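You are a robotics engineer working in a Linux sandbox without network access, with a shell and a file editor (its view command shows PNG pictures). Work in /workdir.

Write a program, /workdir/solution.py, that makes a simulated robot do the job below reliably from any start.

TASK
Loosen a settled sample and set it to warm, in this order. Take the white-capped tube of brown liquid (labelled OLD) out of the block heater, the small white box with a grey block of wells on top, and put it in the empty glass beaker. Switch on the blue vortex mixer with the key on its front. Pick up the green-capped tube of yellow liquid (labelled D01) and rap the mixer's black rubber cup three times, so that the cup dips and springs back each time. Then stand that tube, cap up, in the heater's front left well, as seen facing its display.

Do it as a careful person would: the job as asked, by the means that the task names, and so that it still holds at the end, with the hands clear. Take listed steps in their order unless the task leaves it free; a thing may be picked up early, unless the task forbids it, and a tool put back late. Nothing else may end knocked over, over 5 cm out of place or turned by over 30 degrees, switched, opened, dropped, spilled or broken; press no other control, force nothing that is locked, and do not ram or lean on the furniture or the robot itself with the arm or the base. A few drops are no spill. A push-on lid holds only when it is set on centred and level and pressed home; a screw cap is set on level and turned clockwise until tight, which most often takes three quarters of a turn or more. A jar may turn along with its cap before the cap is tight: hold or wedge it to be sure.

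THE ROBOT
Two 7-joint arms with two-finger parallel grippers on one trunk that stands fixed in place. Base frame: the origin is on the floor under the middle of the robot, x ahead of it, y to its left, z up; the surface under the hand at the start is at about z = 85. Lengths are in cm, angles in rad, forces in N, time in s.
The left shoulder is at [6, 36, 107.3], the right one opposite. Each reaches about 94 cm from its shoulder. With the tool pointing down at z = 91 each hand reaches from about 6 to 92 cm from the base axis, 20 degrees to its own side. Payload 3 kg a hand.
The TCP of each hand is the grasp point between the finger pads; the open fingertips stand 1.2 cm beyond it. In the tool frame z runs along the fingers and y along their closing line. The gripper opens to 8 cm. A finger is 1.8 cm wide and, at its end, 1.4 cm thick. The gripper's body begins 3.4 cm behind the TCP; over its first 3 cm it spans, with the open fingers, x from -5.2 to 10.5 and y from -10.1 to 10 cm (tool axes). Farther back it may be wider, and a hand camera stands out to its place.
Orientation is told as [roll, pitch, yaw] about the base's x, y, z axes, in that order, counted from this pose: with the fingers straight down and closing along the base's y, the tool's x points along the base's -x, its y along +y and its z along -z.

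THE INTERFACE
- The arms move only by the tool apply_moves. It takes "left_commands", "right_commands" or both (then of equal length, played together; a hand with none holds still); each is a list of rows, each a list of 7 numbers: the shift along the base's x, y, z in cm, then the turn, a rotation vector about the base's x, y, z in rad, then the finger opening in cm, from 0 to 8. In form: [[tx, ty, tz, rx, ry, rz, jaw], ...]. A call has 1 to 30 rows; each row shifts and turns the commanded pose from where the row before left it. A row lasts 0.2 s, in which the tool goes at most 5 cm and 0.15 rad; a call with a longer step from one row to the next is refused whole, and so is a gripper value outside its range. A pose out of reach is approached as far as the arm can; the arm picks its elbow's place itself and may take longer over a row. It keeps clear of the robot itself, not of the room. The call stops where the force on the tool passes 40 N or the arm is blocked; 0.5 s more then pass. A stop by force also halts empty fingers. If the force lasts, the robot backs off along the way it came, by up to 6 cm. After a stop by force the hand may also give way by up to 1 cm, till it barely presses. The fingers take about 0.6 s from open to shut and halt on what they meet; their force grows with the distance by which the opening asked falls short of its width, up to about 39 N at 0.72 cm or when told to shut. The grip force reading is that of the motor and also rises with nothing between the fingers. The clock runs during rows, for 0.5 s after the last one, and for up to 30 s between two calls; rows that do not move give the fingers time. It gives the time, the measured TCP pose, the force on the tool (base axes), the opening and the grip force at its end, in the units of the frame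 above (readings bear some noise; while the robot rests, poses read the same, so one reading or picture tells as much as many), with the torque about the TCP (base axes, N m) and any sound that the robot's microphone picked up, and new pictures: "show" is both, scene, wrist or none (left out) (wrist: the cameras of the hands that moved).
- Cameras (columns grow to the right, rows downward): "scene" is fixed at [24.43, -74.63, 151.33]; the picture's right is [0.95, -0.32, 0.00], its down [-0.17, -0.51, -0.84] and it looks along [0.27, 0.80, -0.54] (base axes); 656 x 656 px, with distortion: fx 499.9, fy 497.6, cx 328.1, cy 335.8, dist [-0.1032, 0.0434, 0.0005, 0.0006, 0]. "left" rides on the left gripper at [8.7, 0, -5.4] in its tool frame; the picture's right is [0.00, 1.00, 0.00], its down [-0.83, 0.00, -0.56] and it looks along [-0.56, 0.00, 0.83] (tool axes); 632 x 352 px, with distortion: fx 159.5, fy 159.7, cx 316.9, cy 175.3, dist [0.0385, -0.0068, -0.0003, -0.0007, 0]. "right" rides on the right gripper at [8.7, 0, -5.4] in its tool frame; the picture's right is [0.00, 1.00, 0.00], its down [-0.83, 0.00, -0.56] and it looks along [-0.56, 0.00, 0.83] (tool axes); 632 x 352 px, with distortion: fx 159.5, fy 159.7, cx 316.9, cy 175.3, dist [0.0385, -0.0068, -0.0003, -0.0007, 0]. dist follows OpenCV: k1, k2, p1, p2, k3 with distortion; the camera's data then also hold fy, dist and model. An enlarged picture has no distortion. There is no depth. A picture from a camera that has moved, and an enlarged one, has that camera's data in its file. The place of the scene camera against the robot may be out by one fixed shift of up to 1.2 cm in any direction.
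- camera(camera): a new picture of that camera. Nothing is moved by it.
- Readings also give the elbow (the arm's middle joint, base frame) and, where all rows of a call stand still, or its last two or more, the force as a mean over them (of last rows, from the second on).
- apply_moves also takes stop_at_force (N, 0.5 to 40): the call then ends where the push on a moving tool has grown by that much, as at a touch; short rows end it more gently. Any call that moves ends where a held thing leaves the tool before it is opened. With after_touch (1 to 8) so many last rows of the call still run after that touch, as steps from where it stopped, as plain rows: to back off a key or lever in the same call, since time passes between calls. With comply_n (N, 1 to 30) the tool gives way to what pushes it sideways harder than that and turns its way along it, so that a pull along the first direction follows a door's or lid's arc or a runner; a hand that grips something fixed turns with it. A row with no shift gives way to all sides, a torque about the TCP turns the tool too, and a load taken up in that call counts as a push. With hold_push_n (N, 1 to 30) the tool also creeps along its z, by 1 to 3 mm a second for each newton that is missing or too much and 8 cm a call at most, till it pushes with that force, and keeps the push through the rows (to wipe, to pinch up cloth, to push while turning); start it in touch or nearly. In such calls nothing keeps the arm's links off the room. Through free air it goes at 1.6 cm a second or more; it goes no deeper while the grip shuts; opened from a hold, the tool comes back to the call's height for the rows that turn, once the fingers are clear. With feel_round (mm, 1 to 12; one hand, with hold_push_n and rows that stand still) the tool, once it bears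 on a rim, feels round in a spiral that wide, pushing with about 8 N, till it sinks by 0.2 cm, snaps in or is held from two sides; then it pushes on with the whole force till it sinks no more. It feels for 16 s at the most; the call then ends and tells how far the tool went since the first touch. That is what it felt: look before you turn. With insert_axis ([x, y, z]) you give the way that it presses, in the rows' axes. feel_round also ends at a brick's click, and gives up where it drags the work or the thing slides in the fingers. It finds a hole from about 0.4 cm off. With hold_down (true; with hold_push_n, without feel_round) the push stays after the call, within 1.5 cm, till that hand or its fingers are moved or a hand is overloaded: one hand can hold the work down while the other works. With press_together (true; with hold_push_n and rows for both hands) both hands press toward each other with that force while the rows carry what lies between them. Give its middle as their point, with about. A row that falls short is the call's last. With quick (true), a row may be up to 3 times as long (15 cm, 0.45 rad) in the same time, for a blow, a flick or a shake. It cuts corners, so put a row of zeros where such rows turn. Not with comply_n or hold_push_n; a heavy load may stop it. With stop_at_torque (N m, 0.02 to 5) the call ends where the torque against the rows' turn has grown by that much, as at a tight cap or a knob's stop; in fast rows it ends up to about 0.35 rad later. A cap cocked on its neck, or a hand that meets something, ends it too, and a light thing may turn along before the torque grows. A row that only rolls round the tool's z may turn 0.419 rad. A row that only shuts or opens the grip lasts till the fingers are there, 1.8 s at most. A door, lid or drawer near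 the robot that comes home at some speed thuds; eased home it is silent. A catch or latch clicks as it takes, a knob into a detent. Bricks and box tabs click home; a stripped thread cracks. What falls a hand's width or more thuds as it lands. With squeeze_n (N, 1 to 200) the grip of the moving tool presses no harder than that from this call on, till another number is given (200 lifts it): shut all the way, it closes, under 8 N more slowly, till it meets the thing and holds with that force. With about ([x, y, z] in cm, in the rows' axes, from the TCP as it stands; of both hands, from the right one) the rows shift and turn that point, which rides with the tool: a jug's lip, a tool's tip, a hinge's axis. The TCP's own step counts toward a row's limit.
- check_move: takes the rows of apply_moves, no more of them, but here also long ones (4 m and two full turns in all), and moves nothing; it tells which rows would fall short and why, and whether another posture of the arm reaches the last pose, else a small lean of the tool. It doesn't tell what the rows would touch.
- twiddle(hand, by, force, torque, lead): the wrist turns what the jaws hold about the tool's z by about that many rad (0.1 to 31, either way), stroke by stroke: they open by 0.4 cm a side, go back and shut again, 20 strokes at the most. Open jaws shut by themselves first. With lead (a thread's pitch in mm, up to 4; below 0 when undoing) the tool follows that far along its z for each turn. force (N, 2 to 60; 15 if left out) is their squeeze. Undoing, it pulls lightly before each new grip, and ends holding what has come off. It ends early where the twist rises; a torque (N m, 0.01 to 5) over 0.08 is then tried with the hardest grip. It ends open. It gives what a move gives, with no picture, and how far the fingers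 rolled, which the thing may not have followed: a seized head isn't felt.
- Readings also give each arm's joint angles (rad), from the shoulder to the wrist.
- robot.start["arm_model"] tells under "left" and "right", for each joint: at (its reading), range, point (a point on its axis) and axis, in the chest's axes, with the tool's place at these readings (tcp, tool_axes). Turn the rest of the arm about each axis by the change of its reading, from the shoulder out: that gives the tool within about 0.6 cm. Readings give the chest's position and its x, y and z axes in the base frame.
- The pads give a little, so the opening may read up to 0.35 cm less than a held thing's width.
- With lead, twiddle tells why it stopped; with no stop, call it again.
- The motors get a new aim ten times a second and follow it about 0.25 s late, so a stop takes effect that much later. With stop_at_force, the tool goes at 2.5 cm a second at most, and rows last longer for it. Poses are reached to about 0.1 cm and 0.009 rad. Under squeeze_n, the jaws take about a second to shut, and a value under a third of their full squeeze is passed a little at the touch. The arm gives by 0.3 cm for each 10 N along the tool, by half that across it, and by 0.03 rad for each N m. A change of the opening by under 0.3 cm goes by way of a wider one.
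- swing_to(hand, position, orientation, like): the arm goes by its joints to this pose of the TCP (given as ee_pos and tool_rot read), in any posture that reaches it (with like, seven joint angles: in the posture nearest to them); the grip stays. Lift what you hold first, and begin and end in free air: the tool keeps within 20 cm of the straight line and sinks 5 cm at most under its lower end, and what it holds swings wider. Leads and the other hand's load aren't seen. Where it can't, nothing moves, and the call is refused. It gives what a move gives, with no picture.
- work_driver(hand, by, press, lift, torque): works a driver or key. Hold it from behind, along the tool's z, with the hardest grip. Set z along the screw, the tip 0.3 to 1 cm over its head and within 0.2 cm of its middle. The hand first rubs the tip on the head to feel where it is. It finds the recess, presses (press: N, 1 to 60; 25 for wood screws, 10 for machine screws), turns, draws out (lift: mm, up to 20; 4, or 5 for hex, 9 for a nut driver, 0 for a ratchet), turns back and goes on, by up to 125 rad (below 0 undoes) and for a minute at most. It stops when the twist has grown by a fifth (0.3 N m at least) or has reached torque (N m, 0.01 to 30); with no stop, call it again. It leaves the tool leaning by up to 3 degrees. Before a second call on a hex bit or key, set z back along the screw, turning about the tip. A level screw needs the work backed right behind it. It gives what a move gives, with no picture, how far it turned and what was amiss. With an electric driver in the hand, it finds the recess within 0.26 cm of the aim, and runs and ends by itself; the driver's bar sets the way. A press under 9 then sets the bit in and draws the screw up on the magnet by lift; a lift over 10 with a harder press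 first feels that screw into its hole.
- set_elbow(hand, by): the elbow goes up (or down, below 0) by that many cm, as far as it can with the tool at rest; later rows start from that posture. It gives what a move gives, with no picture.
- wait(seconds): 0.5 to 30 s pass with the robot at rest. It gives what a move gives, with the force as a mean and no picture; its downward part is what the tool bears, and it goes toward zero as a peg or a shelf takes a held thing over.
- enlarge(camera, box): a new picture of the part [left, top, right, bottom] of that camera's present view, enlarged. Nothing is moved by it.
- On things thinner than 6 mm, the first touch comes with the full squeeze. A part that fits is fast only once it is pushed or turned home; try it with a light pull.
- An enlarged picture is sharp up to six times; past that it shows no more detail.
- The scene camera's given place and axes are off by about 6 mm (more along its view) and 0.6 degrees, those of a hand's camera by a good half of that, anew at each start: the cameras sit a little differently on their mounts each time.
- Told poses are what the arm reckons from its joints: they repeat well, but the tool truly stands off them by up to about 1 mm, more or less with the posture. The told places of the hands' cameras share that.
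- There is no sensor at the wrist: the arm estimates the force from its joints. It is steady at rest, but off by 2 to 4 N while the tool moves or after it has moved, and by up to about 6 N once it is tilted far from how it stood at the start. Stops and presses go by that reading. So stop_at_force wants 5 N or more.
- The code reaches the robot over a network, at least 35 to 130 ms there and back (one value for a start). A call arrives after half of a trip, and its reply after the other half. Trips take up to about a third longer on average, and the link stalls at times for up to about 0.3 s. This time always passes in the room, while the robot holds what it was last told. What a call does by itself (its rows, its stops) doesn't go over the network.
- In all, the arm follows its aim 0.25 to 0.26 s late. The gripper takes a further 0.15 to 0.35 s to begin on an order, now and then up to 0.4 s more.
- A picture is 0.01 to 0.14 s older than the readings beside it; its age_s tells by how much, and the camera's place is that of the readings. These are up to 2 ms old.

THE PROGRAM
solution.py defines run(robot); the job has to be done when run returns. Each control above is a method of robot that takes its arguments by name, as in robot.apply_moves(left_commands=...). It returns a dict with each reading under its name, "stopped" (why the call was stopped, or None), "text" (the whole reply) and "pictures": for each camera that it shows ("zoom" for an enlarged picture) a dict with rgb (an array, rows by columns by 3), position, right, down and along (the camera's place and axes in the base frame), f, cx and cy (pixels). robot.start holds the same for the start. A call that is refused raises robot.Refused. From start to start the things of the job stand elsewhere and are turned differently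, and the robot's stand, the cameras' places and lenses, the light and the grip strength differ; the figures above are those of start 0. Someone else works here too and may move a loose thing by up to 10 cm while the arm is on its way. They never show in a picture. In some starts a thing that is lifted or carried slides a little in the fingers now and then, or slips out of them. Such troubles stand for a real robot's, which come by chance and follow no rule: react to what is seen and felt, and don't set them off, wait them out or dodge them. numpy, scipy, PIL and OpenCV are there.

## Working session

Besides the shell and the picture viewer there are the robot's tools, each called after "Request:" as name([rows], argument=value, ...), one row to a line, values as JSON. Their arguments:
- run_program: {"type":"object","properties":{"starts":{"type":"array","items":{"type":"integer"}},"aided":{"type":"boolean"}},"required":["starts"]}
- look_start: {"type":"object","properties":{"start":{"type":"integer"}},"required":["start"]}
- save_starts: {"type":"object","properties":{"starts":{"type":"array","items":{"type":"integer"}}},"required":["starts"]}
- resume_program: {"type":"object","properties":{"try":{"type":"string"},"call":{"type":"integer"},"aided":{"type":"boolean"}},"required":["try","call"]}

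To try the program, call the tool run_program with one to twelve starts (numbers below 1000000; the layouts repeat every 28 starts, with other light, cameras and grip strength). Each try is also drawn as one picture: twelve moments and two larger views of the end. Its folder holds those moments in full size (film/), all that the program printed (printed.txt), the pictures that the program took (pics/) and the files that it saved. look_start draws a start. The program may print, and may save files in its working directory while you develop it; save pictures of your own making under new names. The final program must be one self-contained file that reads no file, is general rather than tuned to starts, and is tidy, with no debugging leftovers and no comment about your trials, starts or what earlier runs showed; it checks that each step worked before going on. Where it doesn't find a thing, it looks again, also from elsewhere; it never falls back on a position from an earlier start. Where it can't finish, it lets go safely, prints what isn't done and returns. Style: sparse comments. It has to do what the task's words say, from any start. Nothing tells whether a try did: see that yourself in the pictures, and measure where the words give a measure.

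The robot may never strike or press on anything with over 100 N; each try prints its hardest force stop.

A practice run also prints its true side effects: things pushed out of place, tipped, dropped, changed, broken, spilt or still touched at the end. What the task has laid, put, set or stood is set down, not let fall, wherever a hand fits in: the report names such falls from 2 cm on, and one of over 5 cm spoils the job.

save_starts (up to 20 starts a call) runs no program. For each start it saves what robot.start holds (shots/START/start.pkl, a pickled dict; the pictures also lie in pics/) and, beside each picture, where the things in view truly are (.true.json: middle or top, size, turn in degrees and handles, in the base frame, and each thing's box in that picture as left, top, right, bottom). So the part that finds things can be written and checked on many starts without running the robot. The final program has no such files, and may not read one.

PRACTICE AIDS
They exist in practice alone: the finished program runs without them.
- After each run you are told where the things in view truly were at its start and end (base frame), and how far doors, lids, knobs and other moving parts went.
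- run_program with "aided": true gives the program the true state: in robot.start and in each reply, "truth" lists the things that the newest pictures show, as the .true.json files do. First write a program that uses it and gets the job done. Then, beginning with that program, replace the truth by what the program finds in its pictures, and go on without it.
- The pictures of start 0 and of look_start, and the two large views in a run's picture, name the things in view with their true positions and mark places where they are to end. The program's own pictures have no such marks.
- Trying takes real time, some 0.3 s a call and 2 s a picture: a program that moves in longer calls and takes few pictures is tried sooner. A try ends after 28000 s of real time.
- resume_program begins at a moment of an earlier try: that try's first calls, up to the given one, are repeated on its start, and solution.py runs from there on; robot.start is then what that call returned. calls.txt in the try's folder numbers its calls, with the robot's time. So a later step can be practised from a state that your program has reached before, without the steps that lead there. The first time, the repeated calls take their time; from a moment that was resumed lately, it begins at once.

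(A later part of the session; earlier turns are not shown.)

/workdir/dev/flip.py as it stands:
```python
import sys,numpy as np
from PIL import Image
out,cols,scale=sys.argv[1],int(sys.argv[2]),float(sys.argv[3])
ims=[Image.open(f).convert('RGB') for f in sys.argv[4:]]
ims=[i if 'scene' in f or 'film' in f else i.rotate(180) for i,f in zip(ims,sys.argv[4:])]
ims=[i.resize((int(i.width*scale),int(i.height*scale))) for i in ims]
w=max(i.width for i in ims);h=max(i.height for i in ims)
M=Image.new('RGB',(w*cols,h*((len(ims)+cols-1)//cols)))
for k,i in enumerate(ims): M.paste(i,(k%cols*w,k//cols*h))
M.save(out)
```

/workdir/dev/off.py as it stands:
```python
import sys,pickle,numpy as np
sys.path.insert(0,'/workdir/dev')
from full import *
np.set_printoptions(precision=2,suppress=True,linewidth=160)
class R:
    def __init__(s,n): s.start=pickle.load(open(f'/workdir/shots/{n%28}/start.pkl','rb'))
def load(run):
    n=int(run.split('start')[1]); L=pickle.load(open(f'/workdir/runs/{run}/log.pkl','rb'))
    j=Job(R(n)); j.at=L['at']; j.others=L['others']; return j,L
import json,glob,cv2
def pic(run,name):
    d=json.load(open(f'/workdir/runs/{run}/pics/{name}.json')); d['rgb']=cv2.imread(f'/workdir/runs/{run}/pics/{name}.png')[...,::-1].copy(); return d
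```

View /workdir/dev/m.png

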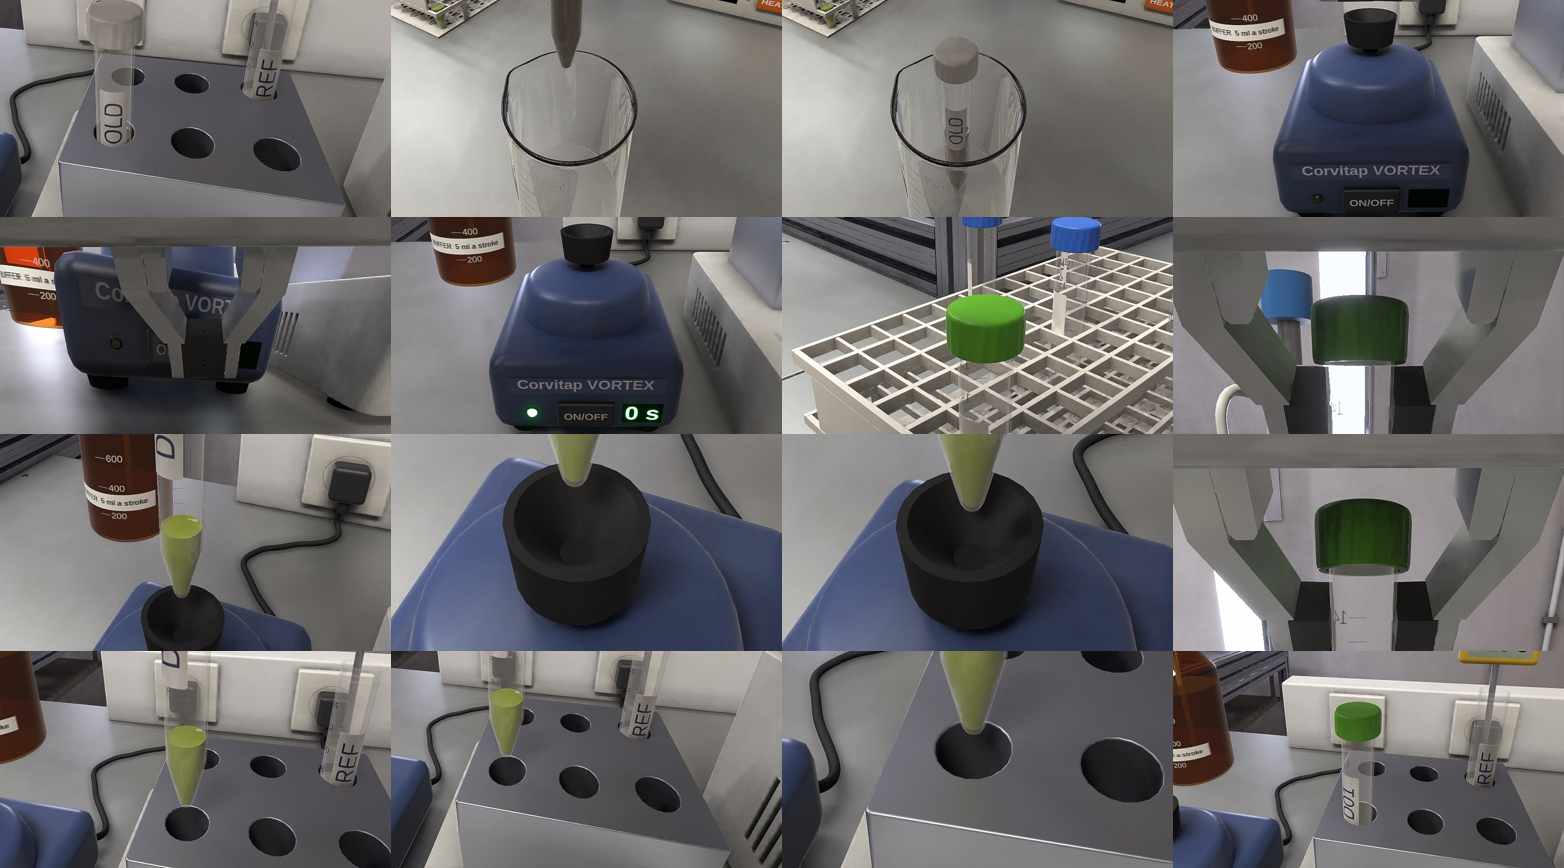

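Request:
run_program(starts=[24,5,4,20,21,7], aided=true)

```text
start 24: the program ran to its end; ended at 76 s after 60 calls; force stops 0; side effects: none; picture: runs/011_start24/film.png
truly, at the start (base frame, cm): waste tube middle [93.0, -7.5, 98.5], turned -90.0 degrees; lab beaker middle [63.2, -18.8, 89.7], turned -135.0 degrees; vortex mixer key middle [85.9, 6.5, 87.6], slid to -0.0 (shut 0.0, open 0.2); test tube middle [61.1, 20.8, 91.2], turned -90.0 degrees; vortex cup middle [93.0, 6.5, 95.5], slid to -0.0 (shut 0.0, open 0.3); front left heater well top [93.0, -7.5, 92.6], turned -90.0 degrees; tube cap middle [61.1, 20.8, 96.7], turned -90.0 degrees; bottle cap middle [68.0, -36.0, 97.6], turned -90.0 degrees; spray bottle trigger middle [63.3, -47.0, 107.5], turned to -0.0 degrees (shut 0.0, open 20.0); cell light button middle [75.9, 44.0, 114.0], slid to -0.0 (shut 0.0, open 0.2); tube cap middle [71.0, 24.9, 96.7], turned -118.0 degrees; tube cap middle [71.0, 31.2, 96.7], turned -140.0 degrees; waste bottle middle [68.0, -36.0, 91.7], turned -90.0 degrees; tube cap middle [93.0, -7.5, 104.0], turned -90.0 degrees; heater key middle [81.9, -15.7, 88.8], slid to -0.0 (shut 0.0, open 0.2); centrifuge start key middle [77.8, -39.5, 94.0], slid to -0.0 (shut 0.0, open 0.2)
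truly, at the end (base frame, cm): waste tube middle [63.4, -18.8, 91.3], turned -71.0 degrees; lab beaker middle [63.2, -18.8, 89.7], turned -135.0 degrees; vortex mixer key middle [85.9, 6.5, 87.6], slid to -0.0 (shut 0.0, open 0.2); test tube middle [61.1, 20.8, 91.2], turned -90.0 degrees; vortex cup middle [93.0, 6.5, 95.5], slid to -0.0 (shut 0.0, open 0.3); front left heater well top [93.0, -7.5, 92.6], turned -90.0 degrees; tube cap middle [63.4, -18.8, 96.8], turned -71.0 degrees; bottle cap middle [68.0, -36.0, 97.6], turned -90.0 degrees; waste bottle middle [68.0, -36.0, 91.7], turned -90.0 degrees; heater key middle [81.9, -15.7, 88.8], slid to -0.0 (shut 0.0, open 0.2); spray bottle trigger middle [63.3, -47.0, 107.5], turned to -0.0 degrees (shut 0.0, open 20.0); centrifuge start key middle [77.8, -39.5, 94.0], slid to -0.0 (shut 0.0, open 0.2); sponge middle [46.5, -34.5, 86.6]; stirring rod middle [45.5, -5.0, 85.3], turned -84.0 degrees; spray bottle middle [67.0, -47.0, 98.5], turned 0.0 degrees; centrifuge stop key middle [77.8, -43.8, 94.0], slid to -0.0 (shut 0.0, open 0.2)
truly, parts that move: vortex mixer key slides from 0 (shut) to 2 (open) mm: -0 at the start, -0 to -0 on the way, -0 at the end; vortex cup slides from 0 (shut) to 3 (open) mm: -0 at the start, -0 to -0 on the way, -0 at the end; spray bottle trigger turns from 0 (shut) to 20 (open) degrees: -0 at the start, -0 to -0 on the way, -0 at the end; cell light button slides from 0 (shut) to 2 (open) mm: -0 at the start, -0 to -0 on the way, -0 at the end; heater key slides from 0 (shut) to 2 (open) mm: -0 at the start, -0 to -0 on the way, -0 at the end; centrifuge start key slides from 0 (shut) to 2 (open) mm: -0 at the start, -0 to -0 on the way, -0 at the end; centrifuge lid turns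 from 0 (shut) to 95 (open) degrees: -0 at the start, -0 to -0 on the way, -0 at the end; centrifuge stop key slides from 0 (shut) to 2 (open) mm: -0 at the start, -0 to -0 on the way, -0 at the end
stopped: Stuck("no hand can reach the mixer's key")
not done: ['switch on the mixer', 'rap the cup three times', 'stand D01 in the front left well']

start 5: the program ran to its end; ended at 32 s after 31 calls; force stops 1, the hardest at 52 N; side effects: tube spent/cap is still touched; picture: runs/011_start5/film.png
truly, at the start (base frame, cm): waste tube middle [78.0, -22.5, 98.5], turned -90.0 degrees; lab beaker middle [53.8, -5.0, 89.7], turned 113.0 degrees; vortex mixer key middle [70.9, -8.5, 87.6], slid to -0.0 (shut 0.0, open 0.2); test tube middle [46.1, 5.8, 91.2], turned -90.0 degrees; vortex cup middle [78.0, -8.5, 95.5], slid to -0.0 (shut 0.0, open 0.3); front left heater well top [78.0, -22.5, 92.6], turned -90.0 degrees; tube cap middle [56.0, 16.2, 96.7], turned -140.0 degrees; tube cap middle [56.0, 9.9, 96.7], turned -118.0 degrees; tube cap middle [46.1, 5.8, 96.7], turned -90.0 degrees; tube cap middle [62.0, 14.1, 96.7], turned -136.0 degrees; tube cap middle [60.0, 5.8, 96.7], turned -43.0 degrees; empty tube middle [56.0, 16.2, 91.2], turned -140.0 degrees; empty tube middle [56.0, 9.9, 91.2], turned -118.0 degrees; balance tube middle [62.0, 14.1, 91.2], turned -136.0 degrees; empty tube middle [60.0, 5.8, 91.2], turned -43.0 degrees; test-tube rack middle [57.0, 11.0, 88.5], turned -90.0 degrees
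truly, at the end (base frame, cm): waste tube middle [78.1, -22.5, 98.5], turned -91.0 degrees; lab beaker middle [53.8, -5.0, 89.7], turned 113.0 degrees; vortex mixer key middle [70.9, -8.5, 87.6], slid to -0.0 (shut 0.0, open 0.2); test tube middle [46.1, 5.8, 91.2], turned -90.0 degrees; vortex cup middle [78.0, -8.5, 95.5], slid to -0.0 (shut 0.0, open 0.3); front left heater well top [78.0, -22.5, 92.6], turned -90.0 degrees; tube cap middle [78.4, -22.5, 104.0], turned -91.0 degrees; stem thermometer middle [82.9, -29.5, 101.4], turned -90.0 degrees; dummy tube middle [82.6, -29.5, 98.5], turned -90.0 degrees; block heater middle [77.0, -26.0, 91.7], turned -90.0 degrees; heater key middle [66.9, -30.7, 88.8], slid to -0.0 (shut 0.0, open 0.2); vortex mixer middle [78.0, -8.5, 89.5], turned -90.0 degrees; centrifuge lid middle [77.8, -51.0, 102.8], turned to -0.0 degrees (shut 0.0, open 95.0); centrifuge middle [77.1, -51.0, 94.0], turned -90.0 degrees; block heater cord middle [96.8, -30.4, 85.7]; vortex mixer cord middle [95.8, -12.6, 85.7]
truly, parts that move: vortex mixer key slides from 0 (shut) to 2 (open) mm: -0 at the start, -0 to -0 on the way, -0 at the end; vortex cup slides from 0 (shut) to 3 (open) mm: -0 at the start, -0 to -0 on the way, -0 at the end; spray bottle trigger turns from 0 (shut) to 20 (open) degrees: -0 at the start, -0 to -0 on the way, -0 at the end; heater key slides from 0 (shut) to 2 (open) mm: -0 at the start, -0 to -0 on the way, -0 at the end; cell light button slides from 0 (shut) to 2 (open) mm: -0 at the start, -0 to -0 on the way, -0 at the end; centrifuge start key slides from 0 (shut) to 2 (open) mm: -0 at the start, -0 to -0 on the way, -0 at the end; centrifuge lid turns from 0 (shut) to 95 (open) degrees: -0 at the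 start, -0 to -0 on the way, -0 at the end; dispenser plunger slides from 0 (shut) to 28 (open) mm: -0 at the start, -0 to -0 on the way, -0 at the end
stopped: Stuck('the right hand did not get where it was sent')
not done: ['put the OLD tube in the beaker', 'switch on the mixer', 'rap the cup three times', 'stand D01 in the front left well']

start 4: the program ran to its end; ended at 58 s after 41 calls; force stops 0; side effects: none; picture: runs/011_start4/film.png
truly, at the start (base frame, cm): waste tube middle [78.0, -22.5, 98.5], turned -90.0 degrees; lab beaker middle [54.8, -38.7, 89.7], turned -23.0 degrees; vortex mixer key middle [70.9, -8.5, 87.6], slid to -0.0 (shut 0.0, open 0.2); test tube middle [46.1, 5.8, 91.2], turned -90.0 degrees; vortex cup middle [78.0, -8.5, 95.5], slid to -0.0 (shut 0.0, open 0.3); front left heater well top [78.0, -22.5, 92.6], turned -90.0 degrees; tube cap middle [46.1, 5.8, 96.7], turned -90.0 degrees; cell light button middle [60.8, 29.0, 114.0], slid to -0.0 (shut 0.0, open 0.2); tube cap middle [56.0, 10.0, 96.7], turned -118.0 degrees; tube cap middle [56.0, 16.2, 96.7], turned -140.0 degrees; bottle cap middle [53.0, -51.0, 97.6], turned -90.0 degrees; tube cap middle [60.0, 5.8, 96.7], turned -43.0 degrees; spray bottle trigger middle [48.3, -62.0, 107.5], turned to -0.0 degrees (shut 0.0, open 20.0); tube cap middle [62.0, 14.1, 96.7], turned -136.0 degrees; empty tube middle [56.0, 10.0, 91.2], turned -118.0 degrees; empty tube middle [56.0, 16.2, 91.2], turned -140.0 degrees
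truly, at the end (base frame, cm): waste tube middle [54.9, -39.1, 91.3], turned -135.0 degrees; lab beaker middle [54.8, -38.9, 89.7], turned -23.0 degrees; vortex mixer key middle [70.9, -8.5, 87.6], slid to -0.0 (shut 0.0, open 0.2); test tube middle [46.1, 5.8, 91.2], turned -90.0 degrees; vortex cup middle [78.0, -8.5, 95.5], slid to -0.0 (shut 0.0, open 0.3); front left heater well top [78.0, -22.5, 92.6], turned -90.0 degrees; tube cap middle [54.9, -39.1, 96.8], turned -135.0 degrees; bottle cap middle [53.0, -51.0, 97.6], turned -90.0 degrees; waste bottle middle [53.0, -51.0, 91.7], turned -90.0 degrees; centrifuge start key middle [62.8, -54.5, 94.0], slid to -0.0 (shut 0.0, open 0.2); heater key middle [66.9, -30.7, 88.8], slid to -0.0 (shut 0.0, open 0.2); spray bottle trigger middle [48.3, -62.0, 107.5], turned to -0.0 degrees (shut 0.0, open 20.0); centrifuge stop key middle [62.8, -58.8, 94.0], slid to -0.0 (shut 0.0, open 0.2); spray bottle middle [52.0, -62.0, 98.5], turned 0.0 degrees; centrifuge lid middle [77.8, -51.0, 102.8], turned to -0.0 degrees (shut 0.0, open 95.0); centrifuge middle [77.1, -51.0, 94.0], turned -90.0 degrees
truly, parts that move: vortex mixer key slides from 0 (shut) to 2 (open) mm: -0 at the start, -0 to -0 on the way, -0 at the end; vortex cup slides from 0 (shut) to 3 (open) mm: -0 at the start, -0 to -0 on the way, -0 at the end; cell light button slides from 0 (shut) to 2 (open) mm: -0 at the start, -0 to -0 on the way, -0 at the end; spray bottle trigger turns from 0 (shut) to 20 (open) degrees: -0 at the start, -0 to -0 on the way, -0 at the end; centrifuge start key slides from 0 (shut) to 2 (open) mm: -0 at the start, -0 to -0 on the way, -0 at the end; centrifuge lid turns from 0 (shut) to 95 (open) degrees: -0 at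 the start, -0 to -0 on the way, -0 at the end; centrifuge stop key slides from 0 (shut) to 2 (open) mm: -0 at the start, -0 to -0 on the way, -0 at the end; heater key slides from 0 (shut) to 2 (open) mm: -0 at the start, -0 to -0 on the way, -0 at the end
stopped: Stuck("no hand can reach the mixer's key")
not done: ['switch on the mixer', 'rap the cup three times', 'stand D01 in the front left well']

start 20: the program ran to its end; ended at 123 s after 98 calls; force stops 0; side effects: none; picture: runs/011_start20/film.png
truly, at the start (base frame, cm): waste tube middle [78.0, -2.5, 98.5], turned -90.0 degrees; lab beaker middle [56.9, -19.6, 89.7], turned 67.0 degrees; vortex mixer key middle [70.9, 11.5, 87.6], slid to -0.0 (shut 0.0, open 0.2); test tube middle [46.1, 25.8, 91.2], turned -90.0 degrees; vortex cup middle [78.0, 11.5, 95.5], slid to -0.0 (shut 0.0, open 0.3); front left heater well top [78.0, -2.5, 92.6], turned -90.0 degrees; tube cap middle [60.0, 25.8, 96.7], turned -43.0 degrees; cell light button middle [60.8, 49.0, 114.0], slid to -0.0 (shut 0.0, open 0.2); tube cap middle [62.0, 34.1, 96.7], turned -136.0 degrees; tube cap middle [56.0, 30.0, 96.7], turned -118.0 degrees; tube cap middle [56.0, 36.2, 96.7], turned -140.0 degrees; tube cap middle [46.1, 25.8, 96.7], turned -90.0 degrees; empty tube middle [60.0, 25.8, 91.2], turned -43.0 degrees; balance tube middle [62.0, 34.1, 91.2], turned -136.0 degrees; empty tube middle [56.0, 30.0, 91.2], turned -118.0 degrees; empty tube middle [56.0, 36.2, 91.2], turned -140.0 degrees
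truly, at the end (base frame, cm): waste tube middle [57.2, -19.5, 91.3], turned -109.0 degrees; lab beaker middle [57.0, -19.5, 89.7], turned 67.0 degrees; vortex mixer key middle [70.9, 11.5, 87.6], slid to -0.0 (shut 0.0, open 0.2); test tube middle [46.1, 25.8, 91.2], turned -90.0 degrees; vortex cup middle [78.0, 11.5, 95.5], slid to -0.0 (shut 0.0, open 0.3); tube cap middle [57.2, -19.5, 96.8], turned -109.0 degrees; bottle cap middle [53.0, -31.0, 97.6], turned -90.0 degrees; waste bottle middle [53.0, -31.0, 91.7], turned -90.0 degrees; centrifuge start key middle [62.8, -34.5, 94.0], slid to -0.0 (shut 0.0, open 0.2); heater key middle [66.9, -10.7, 88.8], slid to -0.0 (shut 0.0, open 0.2); spray bottle trigger middle [48.3, -42.0, 107.5], turned to -0.0 degrees (shut 0.0, open 20.0); centrifuge stop key middle [62.8, -38.8, 94.0], slid to -0.0 (shut 0.0, open 0.2); centrifuge lid middle [77.8, -31.0, 102.8], turned to -0.0 degrees (shut 0.0, open 95.0); centrifuge middle [77.1, -31.0, 94.0], turned -90.0 degrees; spray bottle middle [52.0, -42.0, 98.5], turned 0.0 degrees; stem thermometer middle [82.9, -9.5, 101.4], turned -90.0 degrees
truly, parts that move: vortex mixer key slides from 0 (shut) to 2 (open) mm: -0 at the start, -0 to -0 on the way, -0 at the end; vortex cup slides from 0 (shut) to 3 (open) mm: -0 at the start, -0 to -0 on the way, -0 at the end; cell light button slides from 0 (shut) to 2 (open) mm: -0 at the start, -0 to -0 on the way, -0 at the end; spray bottle trigger turns from 0 (shut) to 20 (open) degrees: -0 at the start, -0 to -0 on the way, -0 at the end; centrifuge start key slides from 0 (shut) to 2 (open) mm: -0 at the start, -0 to -0 on the way, -0 at the end; centrifuge lid turns from 0 (shut) to 95 (open) degrees: -0 at the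 start, -0 to -0 on the way, -0 at the end; centrifuge stop key slides from 0 (shut) to 2 (open) mm: -0 at the start, -0 to -0 on the way, -0 at the end; heater key slides from 0 (shut) to 2 (open) mm: -0 at the start, -0 to -0 on the way, -0 at the end
stopped: Stuck("no hand can reach the mixer's key")
not done: ['switch on the mixer', 'rap the cup three times', 'stand D01 in the front left well']

start 21: the program ran to its end; ended at 51 s after 42 calls; force stops 0; side effects: none; picture: runs/011_start21/film.png
truly, at the start (base frame, cm): waste tube middle [83.0, -17.5, 98.5], turned -90.0 degrees; lab beaker middle [50.8, -1.6, 89.7], turned -84.0 degrees; vortex mixer key middle [75.9, -3.5, 87.6], slid to -0.0 (shut 0.0, open 0.2); test tube middle [51.1, 10.8, 91.2], turned -90.0 degrees; vortex cup middle [83.0, -3.5, 95.5], slid to -0.0 (shut 0.0, open 0.3); front left heater well top [83.0, -17.5, 92.6], turned -90.0 degrees; tube cap middle [51.1, 10.8, 96.7], turned -90.0 degrees; tube cap middle [61.0, 14.9, 96.7], turned -118.0 degrees; cell light button middle [65.9, 34.0, 114.0], slid to -0.0 (shut 0.0, open 0.2); tube cap middle [61.0, 21.2, 96.7], turned -140.0 degrees; tube cap middle [65.0, 10.8, 96.7], turned -43.0 degrees; tube cap middle [67.0, 19.1, 96.7], turned -136.0 degrees; empty tube middle [61.0, 14.9, 91.2], turned -118.0 degrees; empty tube middle [61.0, 21.2, 91.2], turned -140.0 degrees; empty tube middle [65.0, 10.8, 91.2], turned -43.0 degrees; balance tube middle [67.0, 19.1, 91.2], turned -136.0 degrees
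truly, at the end (base frame, cm): waste tube middle [50.0, -2.2, 90.9], turned -77.0 degrees; lab beaker middle [50.8, -1.6, 89.7], turned -84.0 degrees; vortex mixer key middle [75.9, -3.5, 87.6], slid to -0.0 (shut 0.0, open 0.2); test tube middle [51.1, 10.8, 91.2], turned -90.0 degrees; vortex cup middle [83.0, -3.5, 95.5], slid to -0.0 (shut 0.0, open 0.3); front left heater well top [83.0, -17.5, 92.6], turned -90.0 degrees; tube cap middle [48.0, -1.5, 96.0], turned -77.0 degrees; tube cap middle [51.1, 10.8, 96.7], turned -90.0 degrees; tube cap middle [65.0, 10.8, 96.7], turned -43.0 degrees; tube cap middle [61.0, 14.9, 96.7], turned -118.0 degrees; empty tube middle [65.0, 10.8, 91.2], turned -43.0 degrees; empty tube middle [61.0, 14.9, 91.2], turned -118.0 degrees; tube cap middle [61.0, 21.2, 96.7], turned -140.0 degrees; test-tube rack middle [62.0, 16.0, 88.5], turned -90.0 degrees; tube cap middle [67.0, 19.1, 96.7], turned -136.0 degrees; stirring rod middle [35.5, -15.0, 85.3], turned -84.0 degrees
truly, parts that move: vortex mixer key slides from 0 (shut) to 2 (open) mm: -0 at the start, -0 to -0 on the way, -0 at the end; vortex cup slides from 0 (shut) to 3 (open) mm: -0 at the start, -0 to -0 on the way, -0 at the end; cell light button slides from 0 (shut) to 2 (open) mm: -0 at the start, -0 to -0 on the way, -0 at the end; heater key slides from 0 (shut) to 2 (open) mm: -0 at the start, -0 to -0 on the way, -0 at the end; spray bottle trigger turns from 0 (shut) to 20 (open) degrees: -0 at the start, -0 to -0 on the way, -0 at the end; centrifuge lid turns from 0 (shut) to 95 (open) degrees: -0 at the start, -0 to -0 on the way, -0 at the end; centrifuge start key slides from 0 (shut) to 2 (open) mm: -0 at the start, -0 to -0 on the way, -0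 at the end; centrifuge stop key slides from 0 (shut) to 2 (open) mm: -0 at the start, -0 to -0 on the way, -0 at the end
stopped: Stuck("no hand can reach the mixer's key")
not done: ['switch on the mixer', 'rap the cup three times', 'stand D01 in the front left well']

start 7: the program ran to its end; ended at 41 s after 48 calls; force stops 0; side effects: none; picture: runs/011_start7/film.png
truly, at the start (base frame, cm): waste tube middle [78.0, -22.5, 98.5], turned -90.0 degrees; lab beaker middle [51.4, -41.1, 89.7], turned -39.0 degrees; vortex mixer key middle [70.9, -8.5, 87.6], slid to -0.0 (shut 0.0, open 0.2); test tube middle [46.1, 5.8, 91.2], turned -90.0 degrees; vortex cup middle [78.0, -8.5, 95.5], slid to -0.0 (shut 0.0, open 0.3); front left heater well top [78.0, -22.5, 92.6], turned -90.0 degrees; cell light button middle [60.8, 29.0, 114.0], slid to -0.0 (shut 0.0, open 0.2); tube cap middle [46.1, 5.8, 96.7], turned -90.0 degrees; tube cap middle [56.0, 10.0, 96.7], turned -118.0 degrees; tube cap middle [56.0, 16.2, 96.7], turned -140.0 degrees; tube cap middle [60.0, 5.8, 96.7], turned -43.0 degrees; tube cap middle [62.0, 14.1, 96.7], turned -136.0 degrees; bottle cap middle [53.0, -51.0, 97.6], turned -90.0 degrees; tube cap middle [78.0, -22.5, 104.0], turned -90.0 degrees; empty tube middle [56.0, 10.0, 91.2], turned -118.0 degrees; spray bottle trigger middle [48.3, -62.0, 107.5], turned to -0.0 degrees (shut 0.0, open 20.0)
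truly, at the end (base frame, cm): waste tube middle [78.0, -22.5, 98.5], turned -90.0 degrees; lab beaker middle [51.4, -41.1, 89.7], turned -39.0 degrees; vortex mixer key middle [70.9, -8.5, 87.6], slid to -0.0 (shut 0.0, open 0.2); test tube middle [46.1, 5.8, 91.2], turned -90.0 degrees; vortex cup middle [78.0, -8.5, 95.5], slid to -0.0 (shut 0.0, open 0.3); front left heater well top [78.0, -22.5, 92.6], turned -90.0 degrees; cell light button middle [60.8, 29.0, 114.0], slid to -0.0 (shut 0.0, open 0.2); tube cap middle [46.1, 5.8, 96.7], turned -90.0 degrees; stirring rod middle [30.5, -20.0, 85.3], turned -84.0 degrees; tube cap middle [60.0, 5.8, 96.7], turned -43.0 degrees; tube cap middle [56.0, 10.0, 96.7], turned -118.0 degrees; tube cap middle [56.0, 16.2, 96.7], turned -140.0 degrees; empty tube middle [60.0, 5.8, 91.2], turned -43.0 degrees; empty tube middle [56.0, 10.0, 91.2], turned -118.0 degrees
truly, parts that move: vortex mixer key slides from 0 (shut) to 2 (open) mm: -0 at the start, -0 to -0 on the way, -0 at the end; vortex cup slides from 0 (shut) to 3 (open) mm: -0 at the start, -0 to -0 on the way, -0 at the end; cell light button slides from 0 (shut) to 2 (open) mm: -0 at the start, -0 to -0 on the way, -0 at the end; spray bottle trigger turns from 0 (shut) to 20 (open) degrees: -0 at the start, -0 to -0 on the way, -0 at the end; heater key slides from 0 (shut) to 2 (open) mm: -0 at the start, -0 to -0 on the way, -0 at the end; centrifuge lid turns from 0 (shut) to 95 (open) degrees: -0 at the start, -0 to -0 on the way, -0 at the end; centrifuge start key slides from 0 (shut) to 2 (open) mm: -0 at the start, -0 to -0 on the way, -0 at the end; dispenser plunger slides from 0 (shut) to 28 (open) mm: -0 at the start, -0 to -0 on the way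, -0 at the end
stopped: Stuck('the mixer is not to be found')
not done: ['put the OLD tube in the beaker', 'switch on the mixer', 'rap the cup three times', 'stand D01 in the front left well']
```

```bash
cd /workdir; sed -n '/plan carry the OLD/,$p' runs/011_start5/log.txt | cut -c1-220 | sed "s/'//g"; grep -A1 -n "mount_shift" runs/011_start5/log.txt | grep mount; echo; grep -B1 -A0 "fit_mixer" runs/011_start7/log.txt | cut -c1-150; ls runs/011_start5/pics | grep png | tr '\n' ' '; ls runs/011_start7/pics | grep png | tr '\n' ' '
```

```text
    plan carry the OLD tube 0.5 right [-0.5, 0.0, -0.87] -21.99
28 29.2 r [go, travel] 14 [75.67, -24.7, 110.07] F [0.7, -1.8, -0.8] o 4.0 0.0   []
29 enlarge [zoom, see_wells, take_old]
    fit_outlines -> [77.09, -29.48, 0.1] [1.0, 1.0, 0.1, 1.0, 0.38, 0.0]
    fit_wells -> [77.09, -29.48, 0.1] [1.0, 1.0, 0.0, 1.0, 0.0, 0.0]
30 30.3 r [go, grasp] 2 [75.85, -25.02, 106.06] F [0.7, -0.6, 0.4] o 4.0 0.1   []
31 31.6 r [go, grasp] 4 [76.98, -25.16, 106.02] F [-0.4, -2.8, 4.7] o 4.19 0.1  stopped in row 4 (right hand): the force on the tool passed its limit at 52 N (the readings are from after the stop); the commanded pose
at {heater: array([ 77.08542101, -29.48078974,   0.10068772]), tube: array([46.27825483,  6.55153906,  0.        ]), beaker: array([53.9 , -4.41,  0.  ]), mixer: array([78.33827421, -8.31972071,  0.38684599])}
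6:    mount_shift -> [0.19, -0.01, -0.18]
15:    mount_shift -> [0.31, -0.09, -0.02]

    fit_outlines -> [78.65, -8.35, -0.42] [0.15, 0.62, 0.46, 0.67]
    fit_mixer -> None
--
    fit_outlines -> [78.18, -8.38, -0.96] [0.15, 0.44, 0.29, 0.92]
    fit_mixer -> None
--
    fit_outlines -> [78.19, -8.67, -0.19] [0.65, 0.19, 0.4, 0.94]
    fit_mixer -> None
--
    fit_outlines -> [78.55, -8.73, 0.46] [0.42, 0.5, 0.31, 0.6]
    fit_mixer -> None
--
    fit_outlines -> [78.56, -8.66, 0.48] [0.42, 0.5, 0.31, 0.6]
    fit_mixer -> None
--
    fit_outlines -> [78.64, -8.48, 0.03] [0.23, 0.54, 0.46, 0.6]
    fit_mixer -> None
--
    fit_outlines -> [78.58, -8.35, -0.53] [0.19, 0.62, 0.25, 0.65]
    fit_mixer -> None
--
    fit_outlines -> [78.63, -8.82, 0.1] [0.23, 0.56, 0.46, 0.6]
    fit_mixer -> None
--
    fit_outlines -> [78.36, -8.44, -0.2] [0.1, 0.58, 0.42, 0.75]
    fit_mixer -> None
--
    fit_outlines -> [78.34, -8.81, 0.16] [0.31, 0.48, 0.33, 0.58]
    fit_mixer -> None
--
    fit_outlines -> [78.94, -8.43, 0.31] [0.19, 0.6, 0.46, 0.58]
    fit_mixer -> None
000_left.png 000_right.png 000_scene.png 004_zoom.png 007_left.png 013_zoom.png 015_right.png 016_zoom.png 017_zoom.png 018_zoom.png 019_zoom.png 020_zoom.png 023_right.png 024_zoom.png 026_right.png 027_zoom.png 030_right.png 031_zoom.png 034_zoom.png 000_left.png 000_right.png 000_scene.png 004_zoom.png 007_left.png 013_zoom.png 015_right.png 016_zoom.png 017_zoom.png 019_zoom.png 020_zoom.png 021_zoom.png 023_right.png 024_zoom.png 027_right.png 028_zoom.png 030_right.png 031_zoom.png 032_zoom.png 033_right.png 034_zoom.png 037_right.png 038_zoom.png 040_right.png 041_zoom.png 044_right.png 045_zoom.png 047_right.png 048_zoom.png 051_right.png 052_zoom.png 054_right.png 055_zoom.png 
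```

```bash
cd /workdir; cat > dev/t.py <<'E'
from off import *
for r in ('010_start0','011_start24','011_start4','011_start21'):
    j,L=load(r); T=np.array(j.others)[:,[0,1,6]]; m=j.at['mixer']; print(r,m,len(T))
    T[:,:2]-=m[:2]-[78,-8.5]
    for x in range(82,40,-2):
        print(x,''.join((lambda m:'%2d'%(m[:,2].max()-86.5) if len(m) else ' .')(T[(T[:,0]//2==x//2)&(T[:,1]//2==y//2)]) for y in range(30,-70,-2)))
    print('  ',''.join('%-10d'%y for y in range(30,-70,-10)))
E
cd dev; python3 t.py
```

```text
010_start0 [77.94 -8.6   0.26] 369
82  . . . . . . . . . . . . . . . . . . . . . . . . . . . . . . . . . . .202020201919191919191919171613
80  . . . . . . . . . . . . . . . . . . . . . . . . . . . . . . . . . . .202020191919191919191918121414
78  . . . . . . . . . . . . . . . . . . . . . . . . . . . . . . . . . . .212120202020202020201815151313
76  . . . . . . . . . . . . . . . . . . . . . . . . . . . . . . . . . . .212121212121212120141615141514
74  . . . . . . . . . . . . . . . . . . . . . . . . . . . . . . . . . . .222222181818171717161516171514
72  . . . . . . . . . . . . . . . . . . . . . . . . . . . . . . . . . . .2323232222191817161618181716 .
70  . . . . . . . . . . . . . . . . . . . . . . . . . . . . . . . . . . .2424242320191718191918171716 .
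68  . . . . . . . . . . . . . . . . . . . . . . . . . . . . . . . . . . .24242320201819201919181817 . .
66  . . . . . . . . . . . . . . . . . . . . . . . . . . . . . . . . . . .252221192121202019191918 . . .
64  . . . . . . . . . . . . . . . . . . . . . . . . . . . . . . . . . . .22222021212120202010 . . . . .
62  . . . . . . . . . . . . . . . . . . . . . . . . . . . . . . . . . . .212322212121211312 . . . . . .
60  . . . . . . . . . . . .1212 . . . . . . . . . . . . . . . . . . . .242323232222211311 . . . . . . .
58  . . . . . . . . . . . .1313 . . . . . . . . . . . . . . . . . . . .242423232215 . . . . . . . . . .
56  . . . . . . .13 . .1312 . . . . . . . . . . . . . . . . . . . . . .24241716 . . .13131210 . . . . .
54  . . . . . . .13 . .13 . . . . . . . . . . . . . . . . . . . . . . . .17 . . . .15141412 . .22222220
52  . . . . . . . . . . . . . . . . . . . . . . . . . . . . . . . . . . . . . . .1515141411 .24242321 .
50  . . . . . . . . . . . . . . . . . . . . . . . . . . . . . . . . . . . . . .16161514 . .24242322 . .
48  . . . . . . . . . . . . . . . . . . . . . . . . . . . . . . . . . . . . . .16 . . . . . . . . . . .
46  . . . . . . . . . . . . . . . . . . . . . . . . . . . . . . . . . . . . . . . . . . . . . . . . . .
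44  . . . . . . . . . . . . . . . . . . . . . . . . . . . . . . . . . . . . . . . . . . . . . . . . . .
42  . . . . . . . . . . . . . . . . . . . . . . . . . . . . . . . . . . . . . . . . . . . . . . . . . .
   30        20        10        0         -10       -20       -30       -40       -50       -60       
011_start24 [93.15  6.74 -0.31] 250
82  . . . . . . . . . . . . . . . . . . . . . . . . . . . . . . . . . . . . . .121616161615121212121411
80  . . . . . . . . . . . . . . . . . . . . . . . . . . . . . . . . . . . . . .171717171613131313151511
78  . . . . . . . . . . . . . . . . . . . . . . . . . . . . . . . . . . . . .181818181515151515161615 .
76  . . . . . . . . . . . . . . . . . . . . . . . . . . . . . . . . . . . .19191919161616161617181815 .
74  . . . . . . . . . . . . . . . . . . . . . . . . . . . . . . . . . . . .19191918181717171719191714 .
72  . . . . . . . . . . . . . . . . . . . . . . . . . . . . . . . . . . . .202019191919191920201818 . .
70  . . . . . . . . . . . . . . . . . . . . . . . . . . . . . . . . . . . .202020202020191718191918 . .
68  . . . . . . . . . . . . . . . . . . . .101110 . . . . . . . . . . . . .202121212222191919191918 . .
66  . . . . . . . . . . . . . . . . . . . .1011 . . . . . . . . . . . . . .202222232321212120201918 . .
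64  . . . . . . . . . . . . . . . . . . . . . . . . . . . . . . . . . . . .202424232222212120201911 . .
62  . . . . . . . . . . . . . . . . . . . . . . . . . . . . . . . . . . . .2024232323222221202019 . . .
60 3030 . . . . . . . . . . .12 . . . . . . . . . . . . . . . . . . . . . .1424242323222214141414 . . .
58  .303131 . . . . . . . . .13 . . . . . . . . . . . . . . . . . . . . . .152424151415151514 . . . . .
56  . . . . . . .1212 . .12 .13 . . . . . . . . . . . . . . . . . . . . . .1515161515151510 . . . . . .
54  . . . . . . .1213 . .13 . . . . . . . . . . . . . . . . . . . . . . . . . . . . .242311 . . . . . .
52  . . . . . . . . . . . . . . . . . . . . . . . . . . . . . . . . . . .26 . . . .151514 . . . .22 . .
50  . . . . . . . . . . . . . . . . . . . . . . . . . . . . . . . . . . . . . . . .151514 . . .2322 . .
48  . . . . . . . . . . . . . . . . . . . . . . . . . . . . . . . . . . . . . . . . .15 . . . .24 . . .
46  . . . . . . . . . . . . . . . . . . . . . . . . . . . . . . . . . . . . . . . . . . . . .25252625 .
44  . . . . . . . . . . . . .14 . . . . . . . . . . . . . . . . . . . . . . . . . . . . . . .252727 . .
42  . . . . . . . . . . . . . . . . . . . . . . . . . . . . . . . . . . . . . . . . . . . .2727 . . . .
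   30        20        10        0         -10       -20       -30       -40       -50       -60       
011_start4 [78.09 -8.35 -0.65] 316
82  . . . . . . . . . . . . . . . . . . . . . . . . . . . . . . . . . . . .21212121191919191919181716 .
80  . . . . . . . . . . . . . . . . . . . . . . . . . . . . . . . . . . . .2221202020202020191918 .1312
78  . . . . . . . . . . . . . . . . . . . . . . . . . . . . . . . . . . . .23212121212121202018 .1411 .
76  . . . . . . . . . . . . . . . . . . . . . . . . . . . . . . . . . . . . . . . . .21212012 .12 . . .
74  . . . . . . . . . . . . . . . . . . . . . . . . . . . . . . . . . . . .2222222222 .171613 . . . . .
72  . . . . . . . . . . . . . . . . . . . . . . . . . . . . . . . . . . . .232323231818 .14 . . . . . .
70  . . . . . . . . . . . . . . . . . . . . . . . . . . . . . . . . . . .2424242322 .17 . . . . . . . .
68  . . . . . . . . . . . . . . . . . . . . .11 . . . . . . . . . . . . .25252120 .16 . . . . . .1616 .
66  . . . . . . . . . . . . . . . . . . . . . . . . . . . . . . . . . . .2522 .17 . . . . . . .1717 . .
64  . . . . . . . . . . . . . . . . . . . . . . . . . . . . . . . . . . . . .18 . . . . . .181818 . . .
62  . . . . . . . . . . . . . . . . . . . . . . . . . . . . . . . . . . . . .11 . . . . . . . . . . . .
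60  . . . . . . . . . . . . . . . . . . . . . . . . . . . . . . . . . . . .1213121212111110 . . . . . .
58  . . . . . . . . . . . . .13 . . . . . . . . . . . . . . . . . . . . . .14 . . . . . . . . . . . . .
56  . . . . . . . . . . . . . . . . . . . . . . . . . . . . . . . . . . . . . . . . . . . . . . . . . .
54  . . . . . . .1213 . .13 . . . . . . . . . . . . . . . . . . . . . . . . . . . . . .1311 . . . . . .
52  . . . . . . . . . . . . . . . . . . . . . . . . . . . . . . . . . . . . . . . .15141311 . . .222119
50  . . . . . . . . . . . . . . . . . . . . . . . . . . . . . . . . . . . . . . . .151413 . .232322 . .
48  . . . . . . . . . . . . . . . . . . . . . . . . . . . . . . . . . . . . . . . .15 . . . .24 . . . .
46  . . . . . . . . . . . . . . . . . . . . . . . . . . . . . . . . . . . . . . . . . . . . . . . . . .
44  . . . . . . . . . . . . . . . . . . . . . . . . . . . . . . . . . . . . . . . . . . . . . . . . . .
42  . . . . . . . . . . . . . . . . . . . . . . . . . . . . . . . . . . . . . . . . . . . . . . . . . .
   30        20        10        0         -10       -20       -30       -40       -50       -60       
011_start21 [82.61 -3.26 -0.83] 363
82  . . . . . . . . . . . . . . . . . . . . . . . . . . . . . . . . . . . .181818181818181818 . . .1313
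80  . . . . . . . . . . . . . . . . . . . . . . . . . . . . . . . . . . . .19191919191919 . .1818181414
78  . . . . . . . . . . . . . . . . . . . . . . . . . . . . . . . . . . . .202020202020 .19191918181512
76  . . . . . . . . . . . . . . . . . . . . . . . . . . . . . . . . . . . .212121212120202020191814 .13
74  . . . . . . . . . . . . . . . . . . . . . . . . . . . . . . . . . . . . .19191818 .17 .2019 . .1614
72  . . . . . . . . . . . . . . . . . . . . . . . . . . . . . . . . . . . .22 .19 . .1818212018171816 .
70  . . . . . . . . . . . . . . . . . . . . . . . . . . . . . . . . . . . . .20 .22222222 . . .181816 .
68  . . . . . . . . . . . . . . . . . . .1011 . . . . . . . . . . . . . . .212323232323 .1717191918 . .
66  . . . . . . . . . . . . . . . . . . . . . . . . . . . . . . . . . . . .2424242421212120201919 . . .
64  . . . . . . . . . . . . . . . . . . . . . . . . . . . . . . . . . . . .25252522222121 . . . . . . .
62  . . . . . . . . . . . . . . . . . . . . . . . . . . . . . . . . . . . .26 . .1212121210 . . . . . .
60 29 .30 . . . . . . . . .1213 . . . . . . . . . . . . . . . . . . . . . . .1313 . . . . . . . . . . .
58  . . . . . . . . . . . . . . . . . . . . . . . . . . . . . . . . . . . . .16 . .1515 . . . . . . . .
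56  . . . . . . .1213 .12 . . . . . . . . . . . . . . . . . . . . . . . . .17232317 . . . .10 . . . . .
54  . . . . . . . . . . .13 . . . . . . . . . . . . . . . . . . . . . . .2424 . . . .131412 . . . .2120
52  . . . . . . . . . . . . . . . . . . . . . . . . . . . . . . . . . . . . . . . .15151413 . .222322 .
50  . . . . . . . . . . . . . . . . . . . . . . . . . . . . . . . . . . . . . . .161614 . . .2424 . . .
48  . . . . . . . . . . . . . . . . . . . . . . . . . . . . . . . . . . . . . . . . . . . . .25242322 .
46  . . . . . . . . . . . . . . . . . . . . . . . . . . . . . . . . . . . . . . . . . . . .25 . .25 . .
44  . . . . . . . . . . . . . . . . . . . . . . . . . . . . . . . . . . . . . . . . . . . . . . . . . .
42  . . . . . . . . . . . . . . . . . . . . . . . . . . . . . . . . . . . . . . . . . . . . . . . . . .
   30        20        10        0         -10       -20       -30       -40       -50       -60       
```

```bash
cd /workdir; sed -n '14,50p' runs/011_start5/log.txt | cut -c1-150 | sed "s/'//g" | grep -v " r \["; A=runs/011_start5/pics; B=runs/011_start7/pics; python3 dev/flip.py dev/m.png 3 0.8 $A/015_right.png $A/016_zoom.png $A/017_zoom.png $A/018_zoom.png $A/024_zoom.png $A/034_zoom.png $B/015_right.png $B/019_zoom.png $B/024_zoom.png $B/028_zoom.png $B/031_zoom.png $B/048_zoom.png
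```

```text
    fit_outlines -> [0.09, -0.31, -0.03] [0.88]
    mount_shift -> [0.31, -0.09, -0.02]
13 camera [look, survey, work]
14 enlarge [zoom, spot, survey]
    fit_outlines -> [79.98, -60.36, -7.52] [0.0, 0.0, 0.08, 0.4, 0.27, 0.31]
    fit_wells -> None
15 enlarge [zoom, spot, survey]
    fit_outlines -> [77.6, -29.29, 0.19] [1.0, 1.0, 0.25, 1.0, 0.46, 0.35]
    fit_wells -> [77.6, -29.29, 0.19] [1.0, 1.0, 0.0, 1.0, 0.0, 0.0]
16 enlarge [zoom, spot, survey]
    fit_outlines -> [78.49, -8.07, -0.52] [0.23, 0.62, 0.46, 0.56]
    fit_mixer -> None
17 enlarge [zoom, spot, survey]
    fit_outlines -> [46.28, 6.55] [0.96]
18 enlarge [zoom, spot, survey]
20 camera [look, survey, work]
21 enlarge [zoom, spot, survey]
    fit_outlines -> [78.1, -8.09, -0.54] [0.19, 0.44, 0.4, 0.83]
    fit_mixer -> None
23 camera [look, survey, work]
24 enlarge [zoom, spot, survey]
    fit_outlines -> [78.11, -8.33, 0.03] [0.62, 0.54, 0.44, 0.85]
    fit_mixer -> None
26 camera [look, survey, work]
27 enlarge [zoom, spot, survey]
    fit_outlines -> [78.34, -8.32, 0.39] [0.54, 0.85, 0.27, 0.58]
    fit_mixer -> [78.34, -8.32, 0.39]
    plan carry the OLD tube 0.5 right [-0.5, 0.0, -0.87] -21.99
29 enlarge [zoom, see_wells, take_old]
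    fit_outlines -> [77.09, -29.48, 0.1] [1.0, 1.0, 0.1, 1.0, 0.38, 0.0]
    fit_wells -> [77.09, -29.48, 0.1] [1.0, 1.0, 0.0, 1.0, 0.0, 0.0]
```

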